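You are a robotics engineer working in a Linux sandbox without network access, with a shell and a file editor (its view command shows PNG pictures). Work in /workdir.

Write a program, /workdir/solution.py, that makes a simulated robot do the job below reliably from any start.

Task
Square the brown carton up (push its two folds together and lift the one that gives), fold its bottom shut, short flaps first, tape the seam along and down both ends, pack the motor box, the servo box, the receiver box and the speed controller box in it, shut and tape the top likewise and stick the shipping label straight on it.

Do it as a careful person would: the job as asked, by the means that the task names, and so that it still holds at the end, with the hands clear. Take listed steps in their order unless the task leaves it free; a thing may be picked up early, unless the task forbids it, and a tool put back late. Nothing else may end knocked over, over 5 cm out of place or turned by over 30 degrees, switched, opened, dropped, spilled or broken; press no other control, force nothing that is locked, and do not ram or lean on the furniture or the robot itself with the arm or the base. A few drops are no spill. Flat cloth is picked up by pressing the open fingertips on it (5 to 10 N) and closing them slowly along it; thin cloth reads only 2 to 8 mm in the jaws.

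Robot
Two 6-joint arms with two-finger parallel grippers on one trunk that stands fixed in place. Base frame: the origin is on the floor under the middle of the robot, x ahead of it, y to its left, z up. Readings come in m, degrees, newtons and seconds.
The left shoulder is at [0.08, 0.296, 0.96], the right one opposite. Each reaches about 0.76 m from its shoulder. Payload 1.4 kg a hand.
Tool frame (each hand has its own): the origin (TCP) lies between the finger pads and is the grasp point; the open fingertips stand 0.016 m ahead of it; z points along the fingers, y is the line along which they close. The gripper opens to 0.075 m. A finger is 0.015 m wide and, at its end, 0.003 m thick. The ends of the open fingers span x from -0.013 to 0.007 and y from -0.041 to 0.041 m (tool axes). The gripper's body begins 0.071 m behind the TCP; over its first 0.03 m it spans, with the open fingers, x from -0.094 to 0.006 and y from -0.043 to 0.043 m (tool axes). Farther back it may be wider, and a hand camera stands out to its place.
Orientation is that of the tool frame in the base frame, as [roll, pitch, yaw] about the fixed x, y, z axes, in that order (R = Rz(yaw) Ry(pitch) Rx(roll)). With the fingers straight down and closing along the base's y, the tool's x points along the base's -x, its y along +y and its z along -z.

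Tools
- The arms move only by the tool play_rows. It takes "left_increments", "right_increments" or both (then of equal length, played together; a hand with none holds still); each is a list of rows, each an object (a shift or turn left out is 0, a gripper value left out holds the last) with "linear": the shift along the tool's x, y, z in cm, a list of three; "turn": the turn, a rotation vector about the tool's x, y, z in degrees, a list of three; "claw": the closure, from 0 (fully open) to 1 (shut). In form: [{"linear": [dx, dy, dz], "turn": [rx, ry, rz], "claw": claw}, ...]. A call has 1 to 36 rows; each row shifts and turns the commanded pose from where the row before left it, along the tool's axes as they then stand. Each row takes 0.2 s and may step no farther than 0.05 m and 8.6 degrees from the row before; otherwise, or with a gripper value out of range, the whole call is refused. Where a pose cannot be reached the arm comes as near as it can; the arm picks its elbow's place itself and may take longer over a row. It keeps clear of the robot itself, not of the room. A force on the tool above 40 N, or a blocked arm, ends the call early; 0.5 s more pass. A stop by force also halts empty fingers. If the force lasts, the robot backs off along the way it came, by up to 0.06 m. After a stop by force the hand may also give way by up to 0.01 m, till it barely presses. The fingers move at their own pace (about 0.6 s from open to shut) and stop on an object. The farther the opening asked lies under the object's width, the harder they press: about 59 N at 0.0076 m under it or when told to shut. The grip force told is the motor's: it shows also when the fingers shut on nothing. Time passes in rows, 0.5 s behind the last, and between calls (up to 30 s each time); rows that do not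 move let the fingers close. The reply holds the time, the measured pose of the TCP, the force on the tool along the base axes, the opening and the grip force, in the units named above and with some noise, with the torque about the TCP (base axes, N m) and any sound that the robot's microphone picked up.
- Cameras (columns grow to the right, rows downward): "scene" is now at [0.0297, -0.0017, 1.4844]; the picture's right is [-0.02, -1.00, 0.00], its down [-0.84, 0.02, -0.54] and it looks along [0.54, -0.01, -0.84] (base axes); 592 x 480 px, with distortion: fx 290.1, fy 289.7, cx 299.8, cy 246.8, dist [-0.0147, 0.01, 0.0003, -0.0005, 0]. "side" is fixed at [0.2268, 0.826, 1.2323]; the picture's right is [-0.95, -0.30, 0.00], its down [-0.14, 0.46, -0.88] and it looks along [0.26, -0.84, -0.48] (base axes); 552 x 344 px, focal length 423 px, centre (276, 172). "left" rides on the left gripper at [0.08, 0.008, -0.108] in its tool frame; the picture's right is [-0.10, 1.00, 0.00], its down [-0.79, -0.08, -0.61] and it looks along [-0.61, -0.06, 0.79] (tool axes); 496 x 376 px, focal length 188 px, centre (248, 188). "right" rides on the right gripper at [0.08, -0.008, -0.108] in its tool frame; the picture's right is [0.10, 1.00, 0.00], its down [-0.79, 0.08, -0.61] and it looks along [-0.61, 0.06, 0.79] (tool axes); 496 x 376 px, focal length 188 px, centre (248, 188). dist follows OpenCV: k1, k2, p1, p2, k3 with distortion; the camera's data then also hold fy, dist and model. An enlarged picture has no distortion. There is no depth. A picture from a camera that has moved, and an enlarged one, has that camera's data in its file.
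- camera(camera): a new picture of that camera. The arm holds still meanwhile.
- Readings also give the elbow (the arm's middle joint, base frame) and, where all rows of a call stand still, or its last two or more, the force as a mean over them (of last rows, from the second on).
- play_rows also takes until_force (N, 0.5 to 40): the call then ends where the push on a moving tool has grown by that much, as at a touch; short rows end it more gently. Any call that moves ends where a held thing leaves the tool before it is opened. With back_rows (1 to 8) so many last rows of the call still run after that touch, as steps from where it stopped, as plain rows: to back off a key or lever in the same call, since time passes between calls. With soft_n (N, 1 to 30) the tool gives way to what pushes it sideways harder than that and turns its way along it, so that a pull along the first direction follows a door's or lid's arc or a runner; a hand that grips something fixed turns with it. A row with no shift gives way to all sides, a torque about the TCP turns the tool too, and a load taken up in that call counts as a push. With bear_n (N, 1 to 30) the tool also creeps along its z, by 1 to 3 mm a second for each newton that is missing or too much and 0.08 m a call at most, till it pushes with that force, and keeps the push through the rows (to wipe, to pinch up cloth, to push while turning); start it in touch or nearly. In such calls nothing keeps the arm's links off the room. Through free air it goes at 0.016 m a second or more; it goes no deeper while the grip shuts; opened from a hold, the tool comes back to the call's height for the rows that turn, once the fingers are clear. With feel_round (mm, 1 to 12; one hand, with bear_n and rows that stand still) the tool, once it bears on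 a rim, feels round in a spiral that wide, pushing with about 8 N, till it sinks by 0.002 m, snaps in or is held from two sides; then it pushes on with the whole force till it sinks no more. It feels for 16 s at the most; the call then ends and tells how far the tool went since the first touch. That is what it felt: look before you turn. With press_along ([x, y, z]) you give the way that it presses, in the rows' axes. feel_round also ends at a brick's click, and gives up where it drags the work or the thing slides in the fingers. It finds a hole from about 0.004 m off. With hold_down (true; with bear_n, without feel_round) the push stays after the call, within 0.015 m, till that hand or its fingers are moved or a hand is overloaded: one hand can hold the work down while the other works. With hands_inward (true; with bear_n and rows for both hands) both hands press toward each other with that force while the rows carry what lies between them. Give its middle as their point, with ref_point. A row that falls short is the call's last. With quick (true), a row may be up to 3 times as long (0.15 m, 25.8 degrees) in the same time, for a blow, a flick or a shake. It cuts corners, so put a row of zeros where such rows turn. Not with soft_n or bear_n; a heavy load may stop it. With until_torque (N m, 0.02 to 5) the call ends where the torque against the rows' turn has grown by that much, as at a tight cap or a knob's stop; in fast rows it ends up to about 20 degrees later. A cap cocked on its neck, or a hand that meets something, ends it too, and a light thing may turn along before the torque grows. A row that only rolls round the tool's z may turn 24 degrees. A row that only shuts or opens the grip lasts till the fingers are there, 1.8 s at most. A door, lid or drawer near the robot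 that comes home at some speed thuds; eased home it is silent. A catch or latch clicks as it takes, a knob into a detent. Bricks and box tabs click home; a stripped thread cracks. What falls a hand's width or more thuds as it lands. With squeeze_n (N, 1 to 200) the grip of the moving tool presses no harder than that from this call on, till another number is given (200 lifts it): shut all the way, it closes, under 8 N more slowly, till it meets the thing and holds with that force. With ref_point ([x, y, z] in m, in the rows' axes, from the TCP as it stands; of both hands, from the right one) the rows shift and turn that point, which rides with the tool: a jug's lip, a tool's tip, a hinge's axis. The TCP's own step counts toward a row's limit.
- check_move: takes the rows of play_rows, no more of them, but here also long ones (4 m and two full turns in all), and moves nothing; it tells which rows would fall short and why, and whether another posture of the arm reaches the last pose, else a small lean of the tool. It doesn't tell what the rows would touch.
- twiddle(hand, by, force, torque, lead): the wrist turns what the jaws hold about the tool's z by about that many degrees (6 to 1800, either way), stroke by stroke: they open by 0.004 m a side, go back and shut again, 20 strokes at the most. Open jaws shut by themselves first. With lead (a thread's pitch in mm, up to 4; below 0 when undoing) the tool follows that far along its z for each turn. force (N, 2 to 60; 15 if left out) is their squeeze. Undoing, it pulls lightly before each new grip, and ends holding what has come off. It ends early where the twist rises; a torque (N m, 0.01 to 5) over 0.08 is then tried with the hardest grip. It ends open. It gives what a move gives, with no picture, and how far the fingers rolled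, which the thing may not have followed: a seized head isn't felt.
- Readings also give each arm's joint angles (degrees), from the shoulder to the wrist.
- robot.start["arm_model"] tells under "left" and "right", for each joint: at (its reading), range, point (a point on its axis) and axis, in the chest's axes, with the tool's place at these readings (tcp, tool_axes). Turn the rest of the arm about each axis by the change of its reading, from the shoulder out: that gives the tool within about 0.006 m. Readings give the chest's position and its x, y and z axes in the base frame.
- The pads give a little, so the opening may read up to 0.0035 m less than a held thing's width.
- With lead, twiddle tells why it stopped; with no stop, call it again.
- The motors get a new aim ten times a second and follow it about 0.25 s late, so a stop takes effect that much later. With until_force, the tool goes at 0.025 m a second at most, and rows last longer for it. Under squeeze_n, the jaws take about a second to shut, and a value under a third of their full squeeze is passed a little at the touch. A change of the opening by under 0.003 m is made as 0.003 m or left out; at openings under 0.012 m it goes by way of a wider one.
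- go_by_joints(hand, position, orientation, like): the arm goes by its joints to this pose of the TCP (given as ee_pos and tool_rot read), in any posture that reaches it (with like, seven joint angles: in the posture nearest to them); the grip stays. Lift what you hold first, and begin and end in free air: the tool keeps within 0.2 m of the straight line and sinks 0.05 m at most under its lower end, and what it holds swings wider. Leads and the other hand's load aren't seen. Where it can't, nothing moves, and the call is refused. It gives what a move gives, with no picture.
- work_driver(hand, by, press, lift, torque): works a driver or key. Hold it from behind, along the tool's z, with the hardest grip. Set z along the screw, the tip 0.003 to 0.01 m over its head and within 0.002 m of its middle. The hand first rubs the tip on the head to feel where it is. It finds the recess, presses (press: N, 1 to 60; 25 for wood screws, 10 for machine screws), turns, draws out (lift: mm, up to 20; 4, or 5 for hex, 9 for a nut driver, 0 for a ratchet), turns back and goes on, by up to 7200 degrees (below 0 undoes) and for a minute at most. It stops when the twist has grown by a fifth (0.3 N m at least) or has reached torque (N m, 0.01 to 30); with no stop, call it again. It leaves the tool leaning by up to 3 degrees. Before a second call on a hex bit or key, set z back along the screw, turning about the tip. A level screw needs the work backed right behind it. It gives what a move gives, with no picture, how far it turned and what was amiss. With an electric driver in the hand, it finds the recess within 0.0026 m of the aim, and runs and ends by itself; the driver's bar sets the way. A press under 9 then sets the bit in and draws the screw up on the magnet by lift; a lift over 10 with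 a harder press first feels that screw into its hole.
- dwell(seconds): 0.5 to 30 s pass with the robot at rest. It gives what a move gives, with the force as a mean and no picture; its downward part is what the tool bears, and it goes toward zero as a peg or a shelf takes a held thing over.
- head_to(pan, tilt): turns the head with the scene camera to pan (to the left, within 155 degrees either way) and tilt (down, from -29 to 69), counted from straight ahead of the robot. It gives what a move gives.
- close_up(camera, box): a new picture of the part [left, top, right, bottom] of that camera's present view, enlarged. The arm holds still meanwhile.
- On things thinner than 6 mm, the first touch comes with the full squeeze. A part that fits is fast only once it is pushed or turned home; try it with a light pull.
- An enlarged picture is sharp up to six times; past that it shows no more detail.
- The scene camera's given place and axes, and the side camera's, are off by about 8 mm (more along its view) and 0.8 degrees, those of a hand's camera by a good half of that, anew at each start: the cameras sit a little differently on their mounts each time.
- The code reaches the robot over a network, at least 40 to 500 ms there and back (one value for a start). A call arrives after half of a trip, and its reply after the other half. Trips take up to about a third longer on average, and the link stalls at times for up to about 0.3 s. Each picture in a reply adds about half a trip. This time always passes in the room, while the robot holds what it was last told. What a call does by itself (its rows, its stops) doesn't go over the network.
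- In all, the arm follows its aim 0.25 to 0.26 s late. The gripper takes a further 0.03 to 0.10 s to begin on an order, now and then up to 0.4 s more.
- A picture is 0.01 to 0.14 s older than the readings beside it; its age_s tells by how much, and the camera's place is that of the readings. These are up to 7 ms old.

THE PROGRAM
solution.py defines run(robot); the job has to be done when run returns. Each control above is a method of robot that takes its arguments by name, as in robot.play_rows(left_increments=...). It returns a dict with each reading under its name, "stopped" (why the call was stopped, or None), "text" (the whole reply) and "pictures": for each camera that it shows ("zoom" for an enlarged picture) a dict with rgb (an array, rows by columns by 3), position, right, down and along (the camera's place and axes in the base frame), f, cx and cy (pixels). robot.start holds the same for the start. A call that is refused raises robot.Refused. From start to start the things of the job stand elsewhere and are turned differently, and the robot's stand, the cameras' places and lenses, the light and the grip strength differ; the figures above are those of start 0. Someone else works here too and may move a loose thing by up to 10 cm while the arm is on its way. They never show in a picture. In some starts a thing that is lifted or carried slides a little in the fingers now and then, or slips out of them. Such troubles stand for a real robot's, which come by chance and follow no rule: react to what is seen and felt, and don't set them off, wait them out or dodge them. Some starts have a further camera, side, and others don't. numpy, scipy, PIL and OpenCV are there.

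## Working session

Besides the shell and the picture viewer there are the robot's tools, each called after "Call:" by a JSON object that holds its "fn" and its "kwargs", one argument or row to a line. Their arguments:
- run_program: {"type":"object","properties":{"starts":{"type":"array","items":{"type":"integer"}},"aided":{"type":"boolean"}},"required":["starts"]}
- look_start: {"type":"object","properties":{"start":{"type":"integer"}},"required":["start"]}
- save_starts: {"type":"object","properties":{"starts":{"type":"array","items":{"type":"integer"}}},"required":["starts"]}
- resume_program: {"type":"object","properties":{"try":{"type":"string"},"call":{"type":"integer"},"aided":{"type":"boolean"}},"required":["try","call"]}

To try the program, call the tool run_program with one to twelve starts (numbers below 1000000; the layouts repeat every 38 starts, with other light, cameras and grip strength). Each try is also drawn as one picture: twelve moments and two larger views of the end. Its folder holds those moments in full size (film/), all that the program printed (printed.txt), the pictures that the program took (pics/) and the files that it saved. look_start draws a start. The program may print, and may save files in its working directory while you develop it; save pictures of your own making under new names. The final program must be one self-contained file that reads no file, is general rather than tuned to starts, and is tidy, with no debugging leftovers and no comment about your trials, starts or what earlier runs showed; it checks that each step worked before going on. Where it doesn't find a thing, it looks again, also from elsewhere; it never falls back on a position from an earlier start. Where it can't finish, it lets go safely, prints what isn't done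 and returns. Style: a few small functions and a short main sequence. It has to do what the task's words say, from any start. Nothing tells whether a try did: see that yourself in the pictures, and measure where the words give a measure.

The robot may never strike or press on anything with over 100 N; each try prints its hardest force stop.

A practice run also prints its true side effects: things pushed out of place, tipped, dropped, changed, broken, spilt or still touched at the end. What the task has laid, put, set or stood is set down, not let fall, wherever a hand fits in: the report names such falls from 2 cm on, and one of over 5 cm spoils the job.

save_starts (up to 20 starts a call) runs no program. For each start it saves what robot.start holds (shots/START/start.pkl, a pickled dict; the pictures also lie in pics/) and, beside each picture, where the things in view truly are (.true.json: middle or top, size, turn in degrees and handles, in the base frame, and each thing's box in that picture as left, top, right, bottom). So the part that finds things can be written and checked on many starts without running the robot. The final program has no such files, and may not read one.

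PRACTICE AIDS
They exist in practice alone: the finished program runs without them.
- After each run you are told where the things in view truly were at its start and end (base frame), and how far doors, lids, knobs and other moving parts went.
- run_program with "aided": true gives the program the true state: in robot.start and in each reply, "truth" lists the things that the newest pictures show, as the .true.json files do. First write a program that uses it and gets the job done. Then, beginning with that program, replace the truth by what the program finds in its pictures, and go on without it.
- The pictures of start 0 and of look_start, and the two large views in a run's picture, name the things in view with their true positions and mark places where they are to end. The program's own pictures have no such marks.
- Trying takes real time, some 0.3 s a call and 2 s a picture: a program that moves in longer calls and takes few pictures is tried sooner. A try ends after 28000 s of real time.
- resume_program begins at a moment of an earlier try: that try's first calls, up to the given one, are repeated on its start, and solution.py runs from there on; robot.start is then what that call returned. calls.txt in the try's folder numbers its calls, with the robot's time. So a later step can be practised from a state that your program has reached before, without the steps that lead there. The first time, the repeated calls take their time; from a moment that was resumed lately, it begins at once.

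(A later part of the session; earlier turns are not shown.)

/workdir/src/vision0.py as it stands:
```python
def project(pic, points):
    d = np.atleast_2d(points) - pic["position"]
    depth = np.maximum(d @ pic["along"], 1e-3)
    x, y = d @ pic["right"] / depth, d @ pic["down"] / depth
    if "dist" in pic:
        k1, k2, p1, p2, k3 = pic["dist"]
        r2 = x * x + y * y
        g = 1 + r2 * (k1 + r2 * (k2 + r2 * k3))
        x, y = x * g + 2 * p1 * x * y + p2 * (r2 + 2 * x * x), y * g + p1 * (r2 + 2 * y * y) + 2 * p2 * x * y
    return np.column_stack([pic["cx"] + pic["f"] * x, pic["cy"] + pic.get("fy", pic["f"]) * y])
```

Call:
{"fn": "run_program", "kwargs": {
  "starts": [15],
  "aided": true
}}

```text
start 15: the program ran to its end; ended at 70 s after 48 calls; force stops 0; side effects: none; picture: runs/010_start15/film.png
truly, at the start (base frame, m): brown carton middle [0.373, 0.127, 0.722], turned -94.0 degrees; motor box middle [0.569, -0.27, 0.739], turned -101.0 degrees; brown carton inside top [0.328, 0.13, 0.798], turned -94.0 degrees; servo box middle [0.447, -0.374, 0.735], turned 75.0 degrees; receiver box middle [0.429, -0.224, 0.732], turned 34.0 degrees; speed controller box middle [0.54, -0.132, 0.734], turned -75.0 degrees; shipping label middle [0.555, 0.377, 0.795], turned -91.0 degrees; brown carton left wall middle [0.375, 0.157, 0.728], turned to 2.0 degrees (shut 90.0, open 0.0); brown carton left bottom flap middle [0.29, 0.162, 0.728], turned to 0.0 degrees (shut 90.0, open 0.0); brown carton front bottom flap middle [0.284, 0.133, 0.722], turned to 0.0 degrees (shut 90.0, open 0.0); brown carton left top flap middle [0.46, 0.152, 0.728], turned to 0.0 degrees (shut 90.0, open 0.0); brown carton front top flap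 middle [0.462, 0.122, 0.722], turned to 0.0 degrees (shut 90.0, open 0.0); brown carton back wall middle [0.364, -0.022, 0.731], turned to 178.0 degrees (shut 90.0, open 0.0); brown carton back bottom flap middle [0.275, -0.017, 0.731], turned to 0.0 degrees (shut 90.0, open 0.0); brown carton back top flap middle [0.452, -0.028, 0.731], turned to 0.0 degrees (shut 90.0, open 0.0); brown carton right wall middle [0.362, -0.053, 0.724], turned to 2.0 degrees (shut 90.0, open 0.0)
truly, at the end (base frame, m): brown carton middle [0.373, 0.11, 0.722], turned -96.0 degrees; motor box middle [0.569, -0.27, 0.739], turned -101.0 degrees; brown carton inside top [0.329, 0.114, 0.798], turned -96.0 degrees; servo box middle [0.447, -0.374, 0.735], turned 75.0 degrees; receiver box middle [0.429, -0.224, 0.732], turned 34.0 degrees; speed controller box middle [0.54, -0.132, 0.734], turned -75.0 degrees; shipping label middle [0.555, 0.377, 0.795], turned -91.0 degrees; brown carton left wall middle [0.376, 0.14, 0.728], turned to 2.0 degrees (shut 90.0, open 0.0); brown carton right wall middle [0.355, -0.069, 0.724], turned to 2.0 degrees (shut 90.0, open 0.0); brown carton left bottom flap middle [0.291, 0.148, 0.728], turned to 0.0 degrees (shut 90.0, open 0.0); brown carton back wall middle [0.358, -0.039, 0.731], turned to 178.0 degrees (shut 90.0, open 0.0); brown carton right bottom flap middle [0.27, -0.061, 0.724], turned to 0.0 degrees (shut 90.0, open 0.0); brown carton left top flap middle [0.46, 0.131, 0.728], turned to 0.0 degrees (shut 90.0, open 0.0); brown carton front bottom flap middle [0.284, 0.119, 0.722], turned to 0.1 degrees (shut 90.0, open 0.0); brown carton back top flap middle [0.446, -0.048, 0.731], turned to 0.1 degrees (shut 90.0, open 0.0);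 brown carton back bottom flap middle [0.269, -0.03, 0.731], turned to 0.0 degrees (shut 90.0, open 0.0)
truly, parts that move: brown carton left wall turns from 90 (shut) to 0 (open) degrees: 2 at the start, 2 to 2 on the way, 2 at the end; brown carton left bottom flap turns from 90 (shut) to 0 (open) degrees: 0 at the start, 0 to 0 on the way, 0 at the end; brown carton front bottom flap turns from 90 (shut) to 0 (open) degrees: 0 at the start, 0 to 0.1 on the way, 0.1 at the end; brown carton left top flap turns from 90 (shut) to 0 (open) degrees: 0 at the start, 0 to 0 on the way, 0 at the end; brown carton front top flap turns from 90 (shut) to 0 (open) degrees: 0 at the start, 0 to 0 on the way, 0 at the end; brown carton back wall turns from 90 (shut) to 0 (open) degrees: 178 at the start, 178 to 178 on the way, 178 at the end; brown carton back bottom flap turns from 90 (shut) to 0 (open) degrees: 0 at the start, 0 to 0 on the way, 0 at the end; brown carton back top flap turns from 90 (shut) to 0 (open) degrees: 0 at the start, 0 to 0.1 on the way, 0.1 at the end
 carton ([0.373, 0.125, 0.728], -94.0, 3) {'left wall': 2.0, 'right wall': 2.0}
   carton ([0.373, 0.123, 0.722], -94.0, 0) {'left wall': 2.0, 'right wall': 2.0}
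trial 30 45 0 0.007
table 0.004770933432935701 0.0007265912168050541 [8.9, 7.4]
in l t=28.9 at [0.3784 0.2326 0.738 ] err [ 0.7 11.8 -1.1] rot [ 3.2 -0.3 -0.6] F [4.6, 12.1, 3.5] gap 0.0 
in r t=28.9 at [ 0.3512 -0.1386  0.7345] err [ -2.2 -11.   -5.5] rot [-3.2  0.4  0.1] F [0.0, -14.5, 5.1] gap 0.0 
lift r t=31.0 at [ 0.3516 -0.1388  0.7591] err [ -1.8 -11.2 -10.9] rot [-4.1 -0.   0.3] F [1.2, -5.6, -2.8] gap 0.0 
   carton ([0.374, 0.124, 0.731], -94.0, 2) {'left wall': 2.0, 'right wall': 2.0}
   carton ([0.373, 0.121, 0.722], -94.0, 0) {'left wall': 2.0, 'right wall': 2.0}
trial 10 10 0 0.0
table 0.0013047028744173647 0.00028619525530220336 [3.4, 11.6]
in l t=40.6 at [0.3775 0.227  0.7376] err [ 0.1 13.4  0. ] rot [ 3.2 -0.5 -0.9] F [2.8, 5.8, 3.0] gap 0.0 
in r t=40.6 at [ 0.3524 -0.1357  0.7371] err [ -1.6 -14.6   0.1] rot [-3.5 -0.1  0.9] F [1.2, -8.5, 8.7] gap 0.0 
lift r t=42.6 at [ 0.3496 -0.1357  0.7639] err [ -4.4 -14.6  -3.1] rot [-3.6  0.3  0.8] F [1.2, -3.7, -1.2] gap 0.0 
   carton ([0.372, 0.12, 0.73], -95.0, 4) {'left wall': 2.0, 'right wall': 2.0}
   carton ([0.372, 0.117, 0.722], -95.0, 0) {'left wall': 2.0, 'right wall': 2.0}
trial 10 10 0 0.007
table 0.0011181302418338988 0.00021740725393850637 [2.0, 7.3]
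in l t=51.9 at [0.3785 0.2227 0.7392] err [ 0.6 12.9  1.8] rot [ 3.7 -0.6 -0.9] F [-0.5, 7.0, 2.2] gap 0.0 
in r t=51.9 at [ 0.3462 -0.1392  0.7438] err [ -2.5 -14.7  -0.2] rot [-3.5 -0.   1.3] F [-2.3, -7.4, 4.3] gap 0.0 
lift r t=54.0 at [ 0.3435 -0.1383  0.7713] err [ -5.2 -13.8  -2.7] rot [-3.6  0.4  1. ] F [0.0, -2.9, -1.8] gap 0.0 
   carton ([0.372, 0.117, 0.73], -96.0, 4) {'left wall': 2.0, 'right wall': 2.0}
   carton ([0.372, 0.113, 0.722], -95.0, 0) {'left wall': 2.0, 'right wall': 2.0}
trial 30 45 0.002 0.0045
table 0.004682641649109426 0.000912954357975458 [10.2, 10.6]
in l t=63.8 at [0.3807 0.2236 0.7408] err [ 2.3 12.6 -0.2] rot [ 2.3 -0.8 -0.7] F [3.0, 10.8, 7.9] gap 0.0 
in r t=63.8 at [ 0.3449 -0.1478  0.7362] err [ -3.  -10.8  -1.5] rot [-1.6  0.8 -0.3] F [-0.6, -20.7, 12.5] gap 0.0 
lift r t=65.8 at [ 0.346  -0.1466  0.7599] err [-1.9 -9.6 -7.8] rot [-3.1 -0.  -0. ] F [0.9, -5.9, -3.3] gap 0.0 
   carton ([0.374, 0.115, 0.728], -96.0, 3) {'left wall': 2.0, 'right wall': 2.0}
   carton ([0.373, 0.11, 0.722], -96.0, 0) {'left wall': 2.0, 'right wall': 2.0}
```

```bash
cd /workdir; cat $(ls -d runs/* | tail -1)/printed.txt | cut -c1-170 | head -36
```

```text
trial 30 45 0 0.0045
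table 0.004747122615082931 0.0010626332018689002 [10.6, 9.1]
in l t=6.6 at [0.3772 0.2371 0.7378] err [ 0.5 12.3 -1.3] rot [ 3.  -0.5 -0.5] F [4.1, 10.7, 8.2] gap 0.0 
in r t=6.6 at [ 0.3493 -0.1343  0.733 ] err [ -3.1 -10.7  -4.9] rot [-2.8  0.6  0.1] F [0.6, -12.6, 3.8] gap 0.0 
lift r t=8.7 at [ 0.3486 -0.1341  0.7582] err [ -3.8 -10.5  -9.7] rot [-3.8  0.1  0.3] F [3.1, -6.7, -5.1] gap 0.0 
   carton ([0.373, 0.128, 0.733], -94.0, 2) {'left wall': 2.0, 'right wall': 2.0}
   carton ([0.374, 0.127, 0.722], -94.0, 0) {'left wall': 2.0, 'right wall': 2.0}
trial 30 45 0 0.002
table 0.004828171837431935 0.0009745527936070278 [7.8, 6.0]
in l t=17.7 at [0.377  0.2352 0.739 ] err [-0.7 10.4 -0.2] rot [ 1.9 -0.  -0.7] F [3.1, 10.0, 7.4] gap 0.0 
in r t=17.7 at [ 0.3505 -0.1355  0.7316] err [ -2.9 -11.9  -3.7] rot [-2.4  0.7 -0.6] F [1.8, -19.8, 10.0] gap 0.0 
lift r t=19.7 at [ 0.351  -0.136   0.7549] err [ -2.4 -12.4 -10.4] rot [-4.3  0.1 -0.3] F [1.1, -8.1, -3.2] gap 0.0 
   carton ([0.373, 0.125, 0.728], -94.0, 3) {'left wall': 2.0, 'right wall': 2.0}
   carton ([0.373, 0.123, 0.722], -94.0, 0) {'left wall': 2.0, 'right wall': 2.0}
trial 30 45 0 0.007
table 0.004770933432935701 0.0007265912168050541 [8.9, 7.4]
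in l t=28.9 at [0.3784 0.2326 0.738 ] err [ 0.7 11.8 -1.1] rot [ 3.2 -0.3 -0.6] F [4.6, 12.1, 3.5] gap 0.0 
in r t=28.9 at [ 0.3512 -0.1386  0.7345] err [ -2.2 -11.   -5.5] rot [-3.2  0.4  0.1] F [0.0, -14.5, 5.1] gap 0.0 
lift r t=31.0 at [ 0.3516 -0.1388  0.7591] err [ -1.8 -11.2 -10.9] rot [-4.1 -0.   0.3] F [1.2, -5.6, -2.8] gap 0.0 
   carton ([0.374, 0.124, 0.731], -94.0, 2) {'left wall': 2.0, 'right wall': 2.0}
   carton ([0.373, 0.121, 0.722], -94.0, 0) {'left wall': 2.0, 'right wall': 2.0}
trial 10 10 0 0.0
table 0.0013047028744173647 0.00028619525530220336 [3.4, 11.6]
in l t=40.6 at [0.3775 0.227  0.7376] err [ 0.1 13.4  0. ] rot [ 3.2 -0.5 -0.9] F [2.8, 5.8, 3.0] gap 0.0 
in r t=40.6 at [ 0.3524 -0.1357  0.7371] err [ -1.6 -14.6   0.1] rot [-3.5 -0.1  0.9] F [1.2, -8.5, 8.7] gap 0.0 
lift r t=42.6 at [ 0.3496 -0.1357  0.7639] err [ -4.4 -14.6  -3.1] rot [-3.6  0.3  0.8] F [1.2, -3.7, -1.2] gap 0.0 
   carton ([0.372, 0.12, 0.73], -95.0, 4) {'left wall': 2.0, 'right wall': 2.0}
   carton ([0.372, 0.117, 0.722], -95.0, 0) {'left wall': 2.0, 'right wall': 2.0}
trial 10 10 0 0.007
table 0.0011181302418338988 0.00021740725393850637 [2.0, 7.3]
in l t=51.9 at [0.3785 0.2227 0.7392] err [ 0.6 12.9  1.8] rot [ 3.7 -0.6 -0.9] F [-0.5, 7.0, 2.2] gap 0.0 
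in r t=51.9 at [ 0.3462 -0.1392  0.7438] err [ -2.5 -14.7  -0.2] rot [-3.5 -0.   1.3] F [-2.3, -7.4, 4.3] gap 0.0 
lift r t=54.0 at [ 0.3435 -0.1383  0.7713] err [ -5.2 -13.8  -2.7] rot [-3.6  0.4  1. ] F [0.0, -2.9, -1.8] gap 0.0 
   carton ([0.372, 0.117, 0.73], -96.0, 4) {'left wall': 2.0, 'right wall': 2.0}
   carton ([0.372, 0.113, 0.722], -95.0, 0) {'left wall': 2.0, 'right wall': 2.0}
trial 30 45 0.002 0.0045
```

```bash
cd /workdir && ls && cat build.sh && cat src/base.py && cat src/dev.py
```

```text
__pycache__
build.sh
exp
pics
runs
shots
solution.py
src
start0
tools
v
#!/bin/sh
cd /workdir; cat src/base.py src/body.py src/vision0.py src/dev.py "$@" > solution.py; python3 -m py_compile solution.py; date
import numpy as np
import cv2
from scipy.optimize import least_squares
from scipy.spatial.transform import Rotation, Slerp

TABLE = 0.72
HANDS = ("left", "right")
SIDE = {"left": 1.0, "right": -1.0}
X, Y, Z = np.eye(3)
DOWN = np.diag([-1.0, 1.0, -1.0])
JOINT_LOW = np.array([-148.0, -88, 2, -88, 2, -118])
JOINT_HIGH = np.array([173.0, 118, 175, 88, 178, 118])


def vec(*a):
    return np.array(a, float)


def unit(v):
    return np.asarray(v, float) / np.linalg.norm(v)


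def rot(axis, degrees):
    return Rotation.from_rotvec(unit(axis) * np.radians(degrees)).as_matrix()


def turn_of(R):
    return Rotation.from_matrix(R).as_rotvec(degrees=True)


def wrap(a, period=360.0):
    return (a + period / 2) % period - period / 2


def frame(z, x=None, y=None):
    """Tool orientation with the fingers along z and its x (or y) axis as near as possible to the one given."""
    z = unit(z)
    if x is None:
        x = np.cross(y, z)
    x = unit(x - (x @ z) * z)
    return np.column_stack([x, np.cross(z, x), z])


def joints_for(hand, p, R):
    """The six joint angles for a tool pose, or None when it is too far."""
    s = SIDE[hand]
    w = p - 0.1663 * R[:, 2] - 0.044 * R[:, 0] - vec(0.06, 0.3 * s, 0.96)
    pan = np.degrees(np.arctan2(w[1], w[0]))
    local = rot(Z, -pan) @ R
    swing = np.degrees(np.arcsin(np.clip(local[1, 2], -1, 1)))
    pitch = np.arctan2(-local[2, 2], local[0, 2])
    rest = (rot(Y, np.degrees(pitch)) @ rot(Z, swing)).T @ local
    roll = np.degrees(np.arctan2(rest[2, 1], rest[1, 1]))
    r, h = np.hypot(w[0], w[1]) - 0.02 - 0.074 * np.cos(pitch), w[2] + 0.074 * np.sin(pitch)
    upper, fore = 0.264, np.hypot(0.245, 0.06)
    c = (r * r + h * h - upper ** 2 - fore ** 2) / (2 * upper * fore)
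    if abs(c) > 1:
        return None
    bend = np.arccos(c)
    shoulder = np.degrees(np.arctan2(r, h) - np.arctan2(fore * np.sin(bend), upper + fore * np.cos(bend)))
    elbow = np.degrees(bend + np.arctan2(0.06, 0.245))
    return vec(-s * pan, shoulder, elbow, np.degrees(pitch) - shoulder - elbow + 90, 90 + s * swing, -s * roll)


def margin(hand, p, R):
    """Degrees left to the nearest joint limit (or to the stretched elbow); below 0 the pose is out of reach."""
    q = joints_for(hand, p, R)
    if q is None:
        return -90.0
    return min((q - JOINT_LOW).min(), (JOINT_HIGH - q).min(), q[2] - 22)
import json, pickle
np.set_printoptions(precision=4,suppress=True,linewidth=220)
def Rrpy(a): return Rotation.from_euler('xyz',a,degrees=True).as_matrix()
class B:
    def __init__(s,robot):
        s.robot=robot; s.r=robot.start; s.T={}; s.cams={}; s.note(s.r)
        s.cmd={h:s.pose(h) for h in HANDS}
    def note(s,r):
        for t in r.get('truth',[]) or []: s.T[t['name']]=t
    def pose(s,h): return np.array(s.r[h+'_ee_pos']),Rrpy(s.r[h+'_tool_rot'])
    def path(s,tag='',step=0.03,ang=6,claw=None,quiet=False,**kw):
        """left=[(p,R),..], right=[...]: way points played together"""
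        W={h:[s.cmd[h]]+[(np.array(p,float),R) for p,R in kw.pop(h)] for h in HANDS if h in kw}
        K=max(len(w) for w in W.values())
        for w in W.values(): w+= [w[-1]]*(K-len(w))
        P={h:[] for h in W}
        for k in range(K-1):
            n=1
            for w in W.values():
                n=max(n,int(np.ceil(np.linalg.norm(w[k+1][0]-w[k][0])/step-1e-6)),int(np.ceil(np.linalg.norm(turn_of(w[k][1].T@w[k+1][1]))/ang-1e-6)))
            for h,w in W.items():
                rv=turn_of(w[k][1].T@w[k+1][1])
                for i in range(1,n+1):
                    P[h].append((w[k][0]+(w[k+1][0]-w[k][0])*i/n, w[k][1]@Rotation.from_rotvec(rv*i/n,degrees=True).as_matrix()))
        N=len(next(iter(P.values())))
        for h in P:
            m=min(margin(h,*x) for x in P[h])
            if m<1: print('!! margin',tag,h,m,joints_for(h,*min(P[h],key=lambda x:margin(h,*x))))
        for k in range(0,N,36):
            a={}
            for h in P:
                rows=[];pc,Rc=s.cmd[h]
                for p,R in P[h][k:k+36]:
                    row={'linear':(Rc.T@(p-pc)*100).tolist(),'turn':turn_of(Rc.T@R).tolist()}
                    if claw is not None:
                        c=claw.get(h) if isinstance(claw,dict) else claw
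                        if c is not None: row['claw']=c
                    rows.append(row); pc,Rc=p,R
                a[h+'_increments']=rows; s.cmd[h]=(pc,Rc)
            s.r=s.robot.play_rows(**a,**kw); s.note(s.r)
            extra=[l for l in s.r['text'].split('\n') if not l.startswith(('left_','right_','chest','head','clock','left joints','right joints'))]
            extra=[e[:110] for e in extra if not e.startswith(('stops so far','hardest press'))]
            if extra: print('   ',extra)
            if s.r['stopped']: break
        for h in P:
            pm,Rm=s.pose(h); p,R=s.cmd[h]
            if not quiet: print(f"{tag} {h[0]} t={s.r['clock']} at",pm,'err',((pm-p)*1000).round(1),'rot',turn_of(Rm@R.T).round(1),'F',s.r[h+'_contact_force'],'gap',s.r[h+'_finger_gap'],'STOP' if s.r['stopped'] else '')
            if s.r['stopped'] or np.linalg.norm(pm-p)>0.04: s.cmd[h]=(pm,Rm)
        return s.r
    def go(s,h,p,R=None,tag='',**kw):
        return s.path(tag,**{h:[(p,s.cmd[h][1] if R is None else R)]},**kw)
    def by(s,h,d,tag='',**kw):
        return s.go(h,s.cmd[h][0]+np.array(d),None,tag,**kw)
    def grip(s,h,c,**kw):
        return s.path('grip',claw=c,**{h:[s.cmd[h]]},**kw)
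    def pic(s,cam):
        r=s.robot.camera(camera=cam); s.note(r); s.last=r; return r['pictures'][cam]
    def zoom(s,cam,P,half):
        if cam in ('scene','side'):
            if cam not in s.cams: s.cams[cam]=s.robot.start['pictures'].get(cam) or s.pic(cam)
            pic=s.cams[cam]
        else: pic=s.pic(cam)
        d=np.array(P)-pic['position']; z=d@pic['along']
        u=pic['cx']+pic['f']*(d@pic['right'])/z; v=pic['cy']+pic['f']*(d@pic['down'])/z
        k=half*pic['f']/z; H,Wd=pic['rgb'].shape[:2]
        r=s.robot.close_up(camera=cam,box=[int(max(0,u-k)),int(max(0,v-k*H/Wd)),int(min(Wd,u+k)),int(min(H,v+k*H/Wd))]); s.note(r); s.last=r
        return r['pictures']['zoom']
    def carton(s,r=None):
        T={t['name']:t for t in (r or s.last).get('truth',[])}
        c=T.get('brown carton')
        print('   carton',c and (c['centre'],c['yaw'],c['tilt']),{n[13:].replace('bottom','B').replace('top','T').replace(' flap',''):t['now'] for n,t in sorted(T.items()) if n.startswith('brown carton') and 'now' in t and abs(t['now'])>0.5 and n[13:]!='back wall'})

    def sync(s,*hs):
        for h in hs or HANDS: s.cmd[h]=s.pose(h)
def tip(p,R): return (np.array(p,float)-0.016*R[:,2]+0.003*R[:,0],R)
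def tip_of(pose): return pose[0]+0.016*pose[1][:,2]-0.003*pose[1][:,0]
def sind(a): return np.sin(np.radians(a))
def cosd(a): return np.cos(np.radians(a))
```

```bash
cd /workdir && cat src/body.py src/vision0.py && cat exp/e2.py && cat tools/common.py && cat tools/show.sh && ls runs runs/008_start15
```

```text
def arm_balls(hand, p, R, gap=0.0):
    """The hand, wrist and forearm as balls (x, y, z, radius); None if the pose is out of reach."""
    q = joints_for(hand, p, R)
    if q is None:
        return None
    s = SIDE[hand]
    plane = rot(Z, -s * q[0])
    link = plane @ rot(Y, q[1] + q[2] + q[3] - 90)
    wrist = p + R @ vec(-0.044, 0, -0.1663)
    elbow = vec(0.06, 0.3 * s, 0.96) + plane @ (0.02 * X + rot(Y, q[1]) @ (0.264 * Z))
    knuckle = wrist - 0.074 * link[:, 0]
    fore = plane @ rot(Y, q[1] + q[2] - 90)
    local = [(-0.003, y * (gap / 2 + 0.002), 0.010, 0.006) for y in (-1, 1)]
    local += [(x, y * (gap / 2 + 0.003), z, 0.010) for y in (-1, 1)
              for x, z in ((-0.005, -0.008), (-0.004, -0.03), (-0.024, -0.03), (-0.004, -0.055), (-0.03, -0.055), (-0.052, -0.055))]
    local += [(x, y, -0.086, 0.017) for x in (-0.011, -0.044, -0.077) for y in (-0.028, 0, 0.028)]
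    local += [(-0.044, 0, z, 0.033) for z in (-0.115, -0.14, -0.166)]
    local += [(0.02, 0, -0.125, 0.008), (0.05, 0, -0.122, 0.008), (0.088, 0, -0.118, 0.02)]
    local = np.array(local)
    balls = [np.column_stack([p + local[:, :3] @ R.T, local[:, 3]])]
    balls.append([np.r_[wrist + link @ c, r] for c, r in (((0, 0, 0.062), 0.038), ((-0.04, 0, 0.045), 0.035), ((-0.074, 0, 0), 0.045))])
    balls.append([np.r_[knuckle - fore @ (t * X), 0.04] for t in (0.05, 0.1, 0.15, 0.2)] + [np.r_[elbow, 0.05]])
    return np.vstack(balls)


def clearance(balls, blocks):
    """Least distance from any ball to any block (middle, axes, half sizes)."""
    least = 1.0
    for middle, axes, half in blocks:
        out = np.abs((balls[:, :3] - middle) @ axes) - half
        d = np.linalg.norm(np.maximum(out, 0), axis=1) + np.minimum(out.max(axis=1), 0)
        least = min(least, (d - balls[:, 3]).min())
    return least
def project(pic, points):
    d = np.atleast_2d(points) - pic["position"]
    depth = np.maximum(d @ pic["along"], 1e-3)
    x, y = d @ pic["right"] / depth, d @ pic["down"] / depth
    if "dist" in pic:
        k1, k2, p1, p2, k3 = pic["dist"]
        r2 = x * x + y * y
        g = 1 + r2 * (k1 + r2 * (k2 + r2 * k3))
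        x, y = x * g + 2 * p1 * x * y + p2 * (r2 + 2 * x * x), y * g + p1 * (r2 + 2 * y * y) + 2 * p2 * x * y
    return np.column_stack([pic["cx"] + pic["f"] * x, pic["cy"] + pic.get("fy", pic["f"]) * y])
def run(robot):
    b=B(robot)
    def see(c='scene'):
        b.zoom(c,vec(0.37,0.08,0.75),0.28); b.carton()
    def geom():
        I=b.T['brown carton inside']; a=rot(Z,I['yaw'])@X; bb=np.cross(Z,a)
        C=vec(*I['top'][:2],0.72)+0.045*bb
        return a,bb,C-0.105*a,C+0.105*a,I['yaw']
    first=True
    for tl,tr,dl,dr in [(30,45,0,0.0045),(30,45,0,0.002),(30,45,0,0.007),(10,10,0,0.0),(10,10,0,0.007),(30,45,0.002,0.0045)]:
        a,bb,fl,hr,yaw=geom()
        RL=rot(bb,-tl)@rot(Z,yaw+90)@DOWN; RR=rot(bb,tr)@rot(Z,yaw+90)@DOWN
        print('trial',tl,tr,dl,dr)
        b.path('over',left=[tip(fl-0.015*a+0.03*Z,RL),tip(fl-0.015*a+0.01*Z,RL),tip(fl-0.015*a-0.001*Z,RL)],right=[tip(hr+0.17*a+0.03*Z,RR),tip(hr+0.17*a+0.01*Z,RR),tip(hr+0.17*a-0.004*Z,RR)],claw=1,quiet=True,step=0.03 if first else 0.01)
        first=False
        zl,zr=[tip_of(b.pose(h))[2]-0.72+0.00013*b.r[h+'_contact_force'][2] for h in HANDS]; print('table',zl,zr,[b.r[h+'_contact_force'][2] for h in HANDS])
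        zl+=dl+0.0005; zr+=dr+0.001
        b.path('in',left=[tip(fl-0.015*a+zl*Z,RL),tip(fl+zl*Z,RL),tip(fl+0.015*a+zl*Z,RL)],right=[tip(hr+0.17*a+zr*Z,RR),tip(hr+0.15*a+zr*Z,RR),tip(hr+0.135*a+zr*Z,RR)],step=0.005)
        b.path('lift',right=[tip(hr+0.135*a+(zr+0.03)*Z,RR)],step=0.005)
        b.zoom('right',tip_of(b.pose('right')),0.05); see()
        b.path('down',right=[tip(hr+0.145*a+(zr+0.003)*Z,RR),tip(hr+0.17*a+(zr+0.003)*Z,RR)],left=[b.cmd['left'],tip(fl-0.015*a+(zl+0.003)*Z,RL)],step=0.01,quiet=True)
        see(); b.sync()
import sys,pickle,json,glob
sys.path.insert(0,'/workdir/tools')
exec(open('/workdir/src/base.py').read()); exec(open('/workdir/src/vision0.py').read())
from PIL import Image,ImageDraw
from montage import montage
from truth import truth
np.set_printoptions(precision=4,suppress=True,linewidth=200)
def load(png):
    p=json.load(open(png[:-4]+'.json')); p={k:(np.array(v) if isinstance(v,list) else v) for k,v in p.items()}
    p['rgb']=np.array(Image.open(png).convert('RGB')); return p
def start(i): return pickle.load(open(f'/workdir/shots/{i}/start.pkl','rb'))
def ortho(pic,z=0.72,x0=0.1,x1=0.95,y0=-0.65,y1=0.8,res=0.003):
    xs=np.arange(x1,x0,-res); ys=np.arange(y1,y0,-res)
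    G=np.stack(np.meshgrid(xs,ys,[z],indexing='ij'),-1).reshape(-1,3)
    uv=project(pic,G).reshape(len(xs),len(ys),2).astype(np.float32)-0.5
    return cv2.remap(pic['rgb'],uv[...,0],uv[...,1],cv2.INTER_CUBIC)
exec(open('/workdir/src/body.py').read())
def Rrpy(a): return Rotation.from_euler('xyz',a,degrees=True).as_matrix()
def draw_balls(im,pic,Bs,col=(0,255,0)):
    uv=project(pic,Bs[:,:3]); z=(Bs[:,:3]-pic['position'])@pic['along']
    for (u,v),r,zz in zip(uv,Bs[:,3],z):
        if zz>0.03: cv2.circle(im,(int(u),int(v)),int(r*pic['f']/zz),col,1,cv2.LINE_AA)

#!/bin/bash
# show.sh cols scale [first] [count] : montage of the newest run's own pictures
cd /workdir; R=${RUN:-$(ls -d runs/* | sort | tail -1)}
python3 tools/montage.py v/b.png $1 $2 $(ls $R/pics/*.png | grep -v '/000_' | tail -n +${3:-1} | head -${4:-100})
runs:
003_start1
004_start1
005_start19
006_start19
007_start15
008_start15
009_start15
010_start15

runs/008_start15:
calls.txt
film
film.png
pics
printed.txt
solution.py
```

View /workdir/runs/008_start15/film.png

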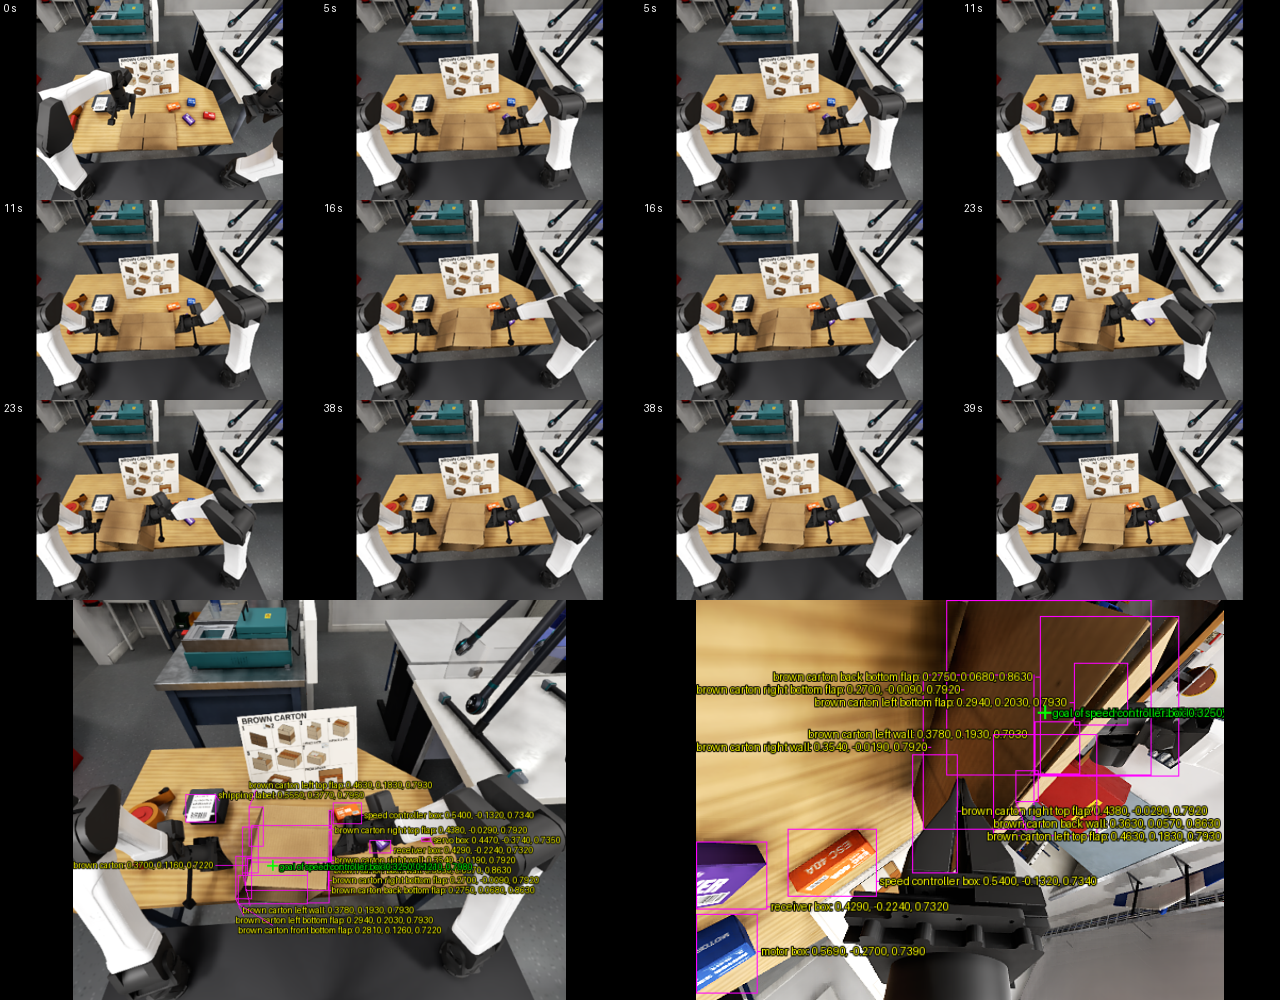

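```bash
cd /workdir && cat exp/e1.py; cat runs/008_start15/printed.txt | cut -c1-260; cat runs/008_start15/calls.txt | cut -c1-150; ls start0/pics; cat shots/15/pics/000_scene.true.json | head -c 5000
```

```text
def run(robot):
    b=B(robot)
    b.path('park',left=[(vec(0.36,0.30,0.90),DOWN)],right=[(vec(0.33,-0.10,0.86),DOWN)])
    for k,(p,R) in enumerate([(vec(0.40,0.14,0.92),DOWN),(vec(0.40,0.14,0.86),DOWN),(vec(0.40,0.2,0.86),rot(X,-35)@DOWN),(vec(0.42,0.14,0.86),rot(Y,-30)@DOWN),(vec(0.40,0.2,0.86),rot(Z,-60)@rot(Y,-30)@DOWN)]):
        b.go('left',p,R,'look'); b.pic('left')
    b.go('left',vec(0.36,0.30,0.90),DOWN)
    h='right'
    b.go(h,vec(0.40,-0.2,0.76),DOWN,claw=1)
    b.go(h,vec(0.40,-0.2,0.72),DOWN,'touch',until_force=8)
    print(b.r['text'])
    b.by(h,[0,0,0],'still')
    for i in range(4): b.by(h,[0,0,-0.003],'press')
    b.zoom('side',b.pose(h)[0]+0.05*Z,0.13)
    for i in range(7): b.by(h,[0,0,0.003],'lift')
    b.by(h,[0,0,-0.02],'press20',step=0.004)
    b.by(h,[0,0,0],'still')
    b.by(h,[0,0,0.02],'lift20',step=0.004)
    b.by(h,[0,0,0.1])
    b.go(h,vec(0.40,-0.1,0.86),DOWN,claw=0)
    b.zoom('side',b.pose(h)[0]+0.08*Z,0.18)
    b.go('left',vec(0.36,0.12,0.90),rot(Z,-90)@rot(Y,-50)@DOWN)
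    b.pic('left')
    b.go(h,vec(0.42,-0.1,0.86),frame(X,x=-Z))
    b.zoom('scene',b.pose(h)[0]-0.08*X,0.18);b.pic('left')
    b.go(h,vec(0.42,-0.1,0.86),frame(X,x=-Y))
    b.zoom('scene',b.pose(h)[0]-0.08*X,0.18);b.pic('left')
over l t=3.5 at [0.3538 0.2596 0.749 ] err [ 0.4  1.4 -0.8] rot [0.2 0.2 0.2] F [0.4, -0.3, 3.0] gap 0.0 
over r t=3.5 at [ 0.3273 -0.1588  0.7505] err [-0.6 -1.4  0.3] rot [-0.2 -0.2 -0.2] F [-3.0, 0.4, 3.6] gap 0.0 
down l t=5.2 at [0.3532 0.2581 0.7358] err [-0.2 -0.1  5. ] rot [-1.   0.7  0.5] F [-6.4, 7.2, 17.7] gap 0.0 
down r t=5.2 at [ 0.3276 -0.1575  0.7318] err [-0.3 -0.1  0.6] rot [-0.2 -0.2 -0.1] F [0.1, -1.1, 5.1] gap 0.0 
    ['stops so far: 1, the hardest at 48 N', 'stopped in row 5 (left hand): the force on the tool passed its limit at 48 N (the readings are from after the stop); the commanded pose is now the measured one']
in l t=6.9 at [0.351  0.2545 0.7373] err [-1.4 11.2  6.5] rot [-0.6  1.6  1.7] F [-2.1, -0.2, 3.1] gap 0.0 stopped in row 5 (left hand): the force on the tool passed its limit at 48 N (the readings are from after the stop); the commanded pose is now the measur
in r t=6.9 at [ 0.329  -0.1433  0.7319] err [ -0.7 -10.9   0.7] rot [ 0.2 -0.3  0.1] F [0.0, 1.3, -0.8] gap 0.0 stopped in row 5 (left hand): the force on the tool passed its limit at 48 N (the readings are from after the stop); the commanded pose is now the m
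   carton ([0.373, 0.127, 0.722], -94.0, 0) {'right wall': 2.0, 'left wall': 2.0, 'right B': -0.0, 'left B': 0.0, 'back wall': 178.0, 'back B': 0.0, 'front B': 0.0, 'right T': -0.0, 'left T': 0.0}
    ['stops so far: 1, the hardest at 48 N']
lift r t=11.0 at [ 0.3306 -0.1234  0.7534] err [ -0.4 -10.3 -10.4] rot [-3.8 -0.  -0.8] F [-0.7, -7.5, -2.9] gap 0.0 
   carton ([0.373, 0.139, 0.726], -94.0, 3) {'left wall': 2.0, 'right wall': 2.0, 'left B': 0.0, 'right B': -0.0, 'back wall': 178.0, 'front B': 0.0, 'back B': 0.0, 'right T': -0.0, 'left T': 0.0}
    ['stops so far: 1, the hardest at 48 N']
arc r t=14.1 at [ 0.3306 -0.0899  0.8161] err [ -4.7 -37.3 -26.6] rot [-11.6   1.2  -2.9] F [-1.9, -29.8, 11.6] gap 0.0 
   carton ([0.373, 0.144, 0.723], -94.0, 1) {'left wall': 33.6, 'right wall': 33.6, 'left B': 0.0, 'right B': -0.0, 'back wall': 146.4, 'front B': 0.1, 'back B': 0.0, 'left T': 0.0, 'right T': -0.0}
    ['stops so far: 2, the hardest at 48 N', 'stopped in row 3 (right hand): the force on the tool passed its limit at 47 N (the readings are from after the stop); the commanded pose is now the measured one']
arc r t=15.9 at [ 0.3269 -0.0959  0.8154] err [ -12.9 -108.1  -44.8] rot [-13.8   2.1  -3.1] F [0.2, -3.4, 3.4] gap 0.0 stopped in row 3 (right hand): the force on the tool passed its limit at 47 N (the readings are from after the stop); the commanded pose is 
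   carton ([0.372, 0.144, 0.724], -95.0, 1) {'left wall': 32.3, 'right wall': 32.3, 'left B': 0.0, 'right B': -0.0, 'back wall': 147.7, 'front B': 0.2, 'back B': 0.0, 'left T': 0.0, 'right T': -0.0}
    ['stops so far: 3, the hardest at 48 N', 'stopped in row 6 (right hand): the force on the tool passed its limit at 48 N (the readings are from after the stop); the commanded pose is now the measured one']
back r t=18.3 at [ 0.3227 -0.0861  0.8225] err [-10.1   1.    8.8] rot [-16.6   3.   -3.4] F [0.2, -3.9, 1.1] gap 0.0 stopped in row 6 (right hand): the force on the tool passed its limit at 48 N (the readings are from after the stop); the commanded pose is no
   carton ([0.372, 0.149, 0.724], -96.0, 1) {'left wall': 35.7, 'right wall': 35.7, 'left B': 0.0, 'right B': -0.0, 'back wall': 144.3, 'front B': 0.2, 'back B': 0.0, 'left T': 0.0, 'right T': -0.0}
    ['stops so far: 3, the hardest at 48 N']
arc r t=23.1 at [0.3409 0.0745 0.8621] err [-2.7  7.5 14.1] rot [3.2 0.5 1.1] F [-6.9, -9.3, 3.6] gap 0.0 
   carton ([0.369, 0.114, 0.733], -96.0, 6) {'left wall': 126.7, 'right wall': 126.7, 'left B': 0.1, 'right B': -0.0, 'back wall': 53.3, 'right T': -0.0, 'back B': 0.0, 'left T': 0.0, 'front B': 0.2}
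    ['stops so far: 3, the hardest at 48 N']
back r t=27.2 at [ 0.3383 -0.0666  0.83  ] err [ 4.9 12.9  7.9] rot [ 3.7 -0.7  0.2] F [-0.3, 0.8, 3.9] gap 0.0 
   carton ([0.37, 0.116, 0.722], -97.0, 0) {'right wall': 66.7, 'right B': -0.0, 'left wall': 66.7, 'left B': 0.1, 'right T': -0.0, 'back wall': 113.3, 'left T': 0.0, 'back B': 0.0, 'front B': 0.2}
   carton ([0.37, 0.116, 0.722], -97.0, 0) {'right wall': 66.7, 'right B': -0.0, 'left wall': 66.7, 'left B': 0.1, 'right T': -0.0, 'back wall': 113.3, 'left T': 0.0, 'back B': 0.0, 'front B': 0.2}
1 3.5 s play_rows
2 5.2 s play_rows
3 6.9 s play_rows
4 7.2 s close_up
5 11.0 s play_rows
6 11.3 s close_up
7 14.1 s play_rows
8 14.4 s close_up
9 15.9 s play_rows
10 16.2 s close_up
11 18.3 s play_rows
12 18.6 s close_up
13 23.1 s play_rows
14 23.4 s close_up
15 27.2 s play_rows
16 27.5 s close_up
17 38.5 s dwell
18 38.8 s close_up
000_left.json
000_left.png
000_right.json
000_right.png
000_scene.json
000_scene.png
000_side.json
000_side.png
{"time_s": 0.0, "things": [{"name": "brown carton", "centre": [0.373, 0.127, 0.722], "size": [0.21, 0.101, 0.004], "yaw": -94.0, "tilt": 0, "foot_top_z": [0.72, 0.723]}, {"name": "motor box", "centre": [0.569, -0.27, 0.739], "size": [0.056, 0.052, 0.038], "yaw": -101.0, "tilt": 0, "foot_top_z": [0.72, 0.758], "box": [361, 234, 382, 256]}, {"name": "brown carton inside", "top": [0.328, 0.13, 0.798], "size": [0.198, 0.138], "yaw": -94.0}, {"name": "servo box", "centre": [0.447, -0.374, 0.735], "size": [0.075, 0.045, 0.03], "yaw": 75.0, "tilt": 0, "foot_top_z": [0.72, 0.75], "box": [400, 267, 430, 289]}, {"name": "receiver box", "centre": [0.429, -0.224, 0.732], "size": [0.08, 0.048, 0.024], "yaw": 34.0, "tilt": 0, "foot_top_z": [0.72, 0.744], "box": [349, 271, 382, 303]}, {"name": "speed controller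 box", "centre": [0.54, -0.132, 0.734], "size": [0.09, 0.05, 0.028], "yaw": -75.0, "tilt": 0, "foot_top_z": [0.72, 0.748], "box": [312, 243, 345, 268]}, {"name": "shipping label", "centre": [0.555, 0.377, 0.795], "size": [0.076, 0.114, 0.0], "yaw": -91.0, "tilt": 0, "foot_top_z": [0.794, 0.796], "box": [135, 233, 171, 266]}, {"name": "brown carton left wall", "centre": [0.375, 0.157, 0.728], "moves": "turns", "axis": [-1.0, 0.06, 0.0], "pivot": [0.37, 0.082, 0.729], "now": 2.0, "shut_open": [90.0, 0.0], "box": [199, 296, 259, 330]}, {"name": "brown carton left bottom flap", "centre": [0.29, 0.162, 0.728], "handles": [[0.259, 0.14, 0.729]], "moves": "turns", "axis": [-0.06, -1.0, 0.03], "pivot": [0.328, 0.16, 0.728], "now": 0.0, "shut_open": [90.0, 0.0], "box": [195, 329, 256, 359]}, {"name": "brown carton front bottom flap", "centre": [0.284, 0.133, 0.722], "handles": [[0.257, 0.168, 0.722]], "moves": "turns", "axis": [0.06, 1.0, 0.0], "pivot": [0.322, 0.13, 0.722], "now": 0.0, "shut_open": [90.0, 0.0], "box": [195, 331, 277, 361]}, {"name": "brown carton left top flap", "centre": [0.46, 0.152, 0.728], "handles": [[0.489, 0.15, 0.728]], "moves": "turns", "axis": [0.06, 1.0, -0.03], "pivot": [0.421, 0.154, 0.728], "now": 0.0, "shut_open": [90.0, 0.0], "box": [208, 273, 261, 297]}, {"name": "brown carton front top flap", "centre": [0.462, 0.122, 0.722], "handles": [[0.491, 0.12, 0.722]], "moves": "turns", "axis": [-0.06, -1.0, 0.0], "pivot": [0.423, 0.124, 0.722], "now": 0.0, "shut_open": [90.0, 0.0], "box": [213, 273, 262, 296]}, {"name": "brown carton back wall", "centre": [0.364, -0.022, 0.731], "moves": "turns", "axis": [-1.0, 0.06, 0.0], "pivot": [0.357, -0.127, 0.729], "now": 178.0, "shut_open": [90.0, 0.0], "box": [256, 295, 337, 330]}, {"name": "brown carton back bottom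 flap", "centre": [0.275, -0.017, 0.731], "handles": [[0.243, -0.049, 0.731]], "moves": "turns", "axis": [-0.06, -1.0, 0.0], "pivot": [0.313, -0.019, 0.731], "now": 0.0, "shut_open": [90.0, 0.0], "box": [255, 330, 338, 360]}, {"name": "brown carton back top flap", "centre": [0.452, -0.028, 0.731], "handles": [[0.482, -0.03, 0.731]], "moves": "turns", "axis": [0.06, 1.0, 0.0], "pivot": [0.414, -0.026, 0.731], "now": 0.0, "shut_open": [90.0, 0.0], "box": [261, 272, 333, 295]}, {"name": "brown carton right wall", "centre": [0.362, -0.053, 0.724], "moves": "turns", "axis": [-1.0, 0.06, 0.0], "pivot": [0.366, 0.022, 0.723], "now": 2.0, "shut_open": [90.0, 0.0]}]}
```

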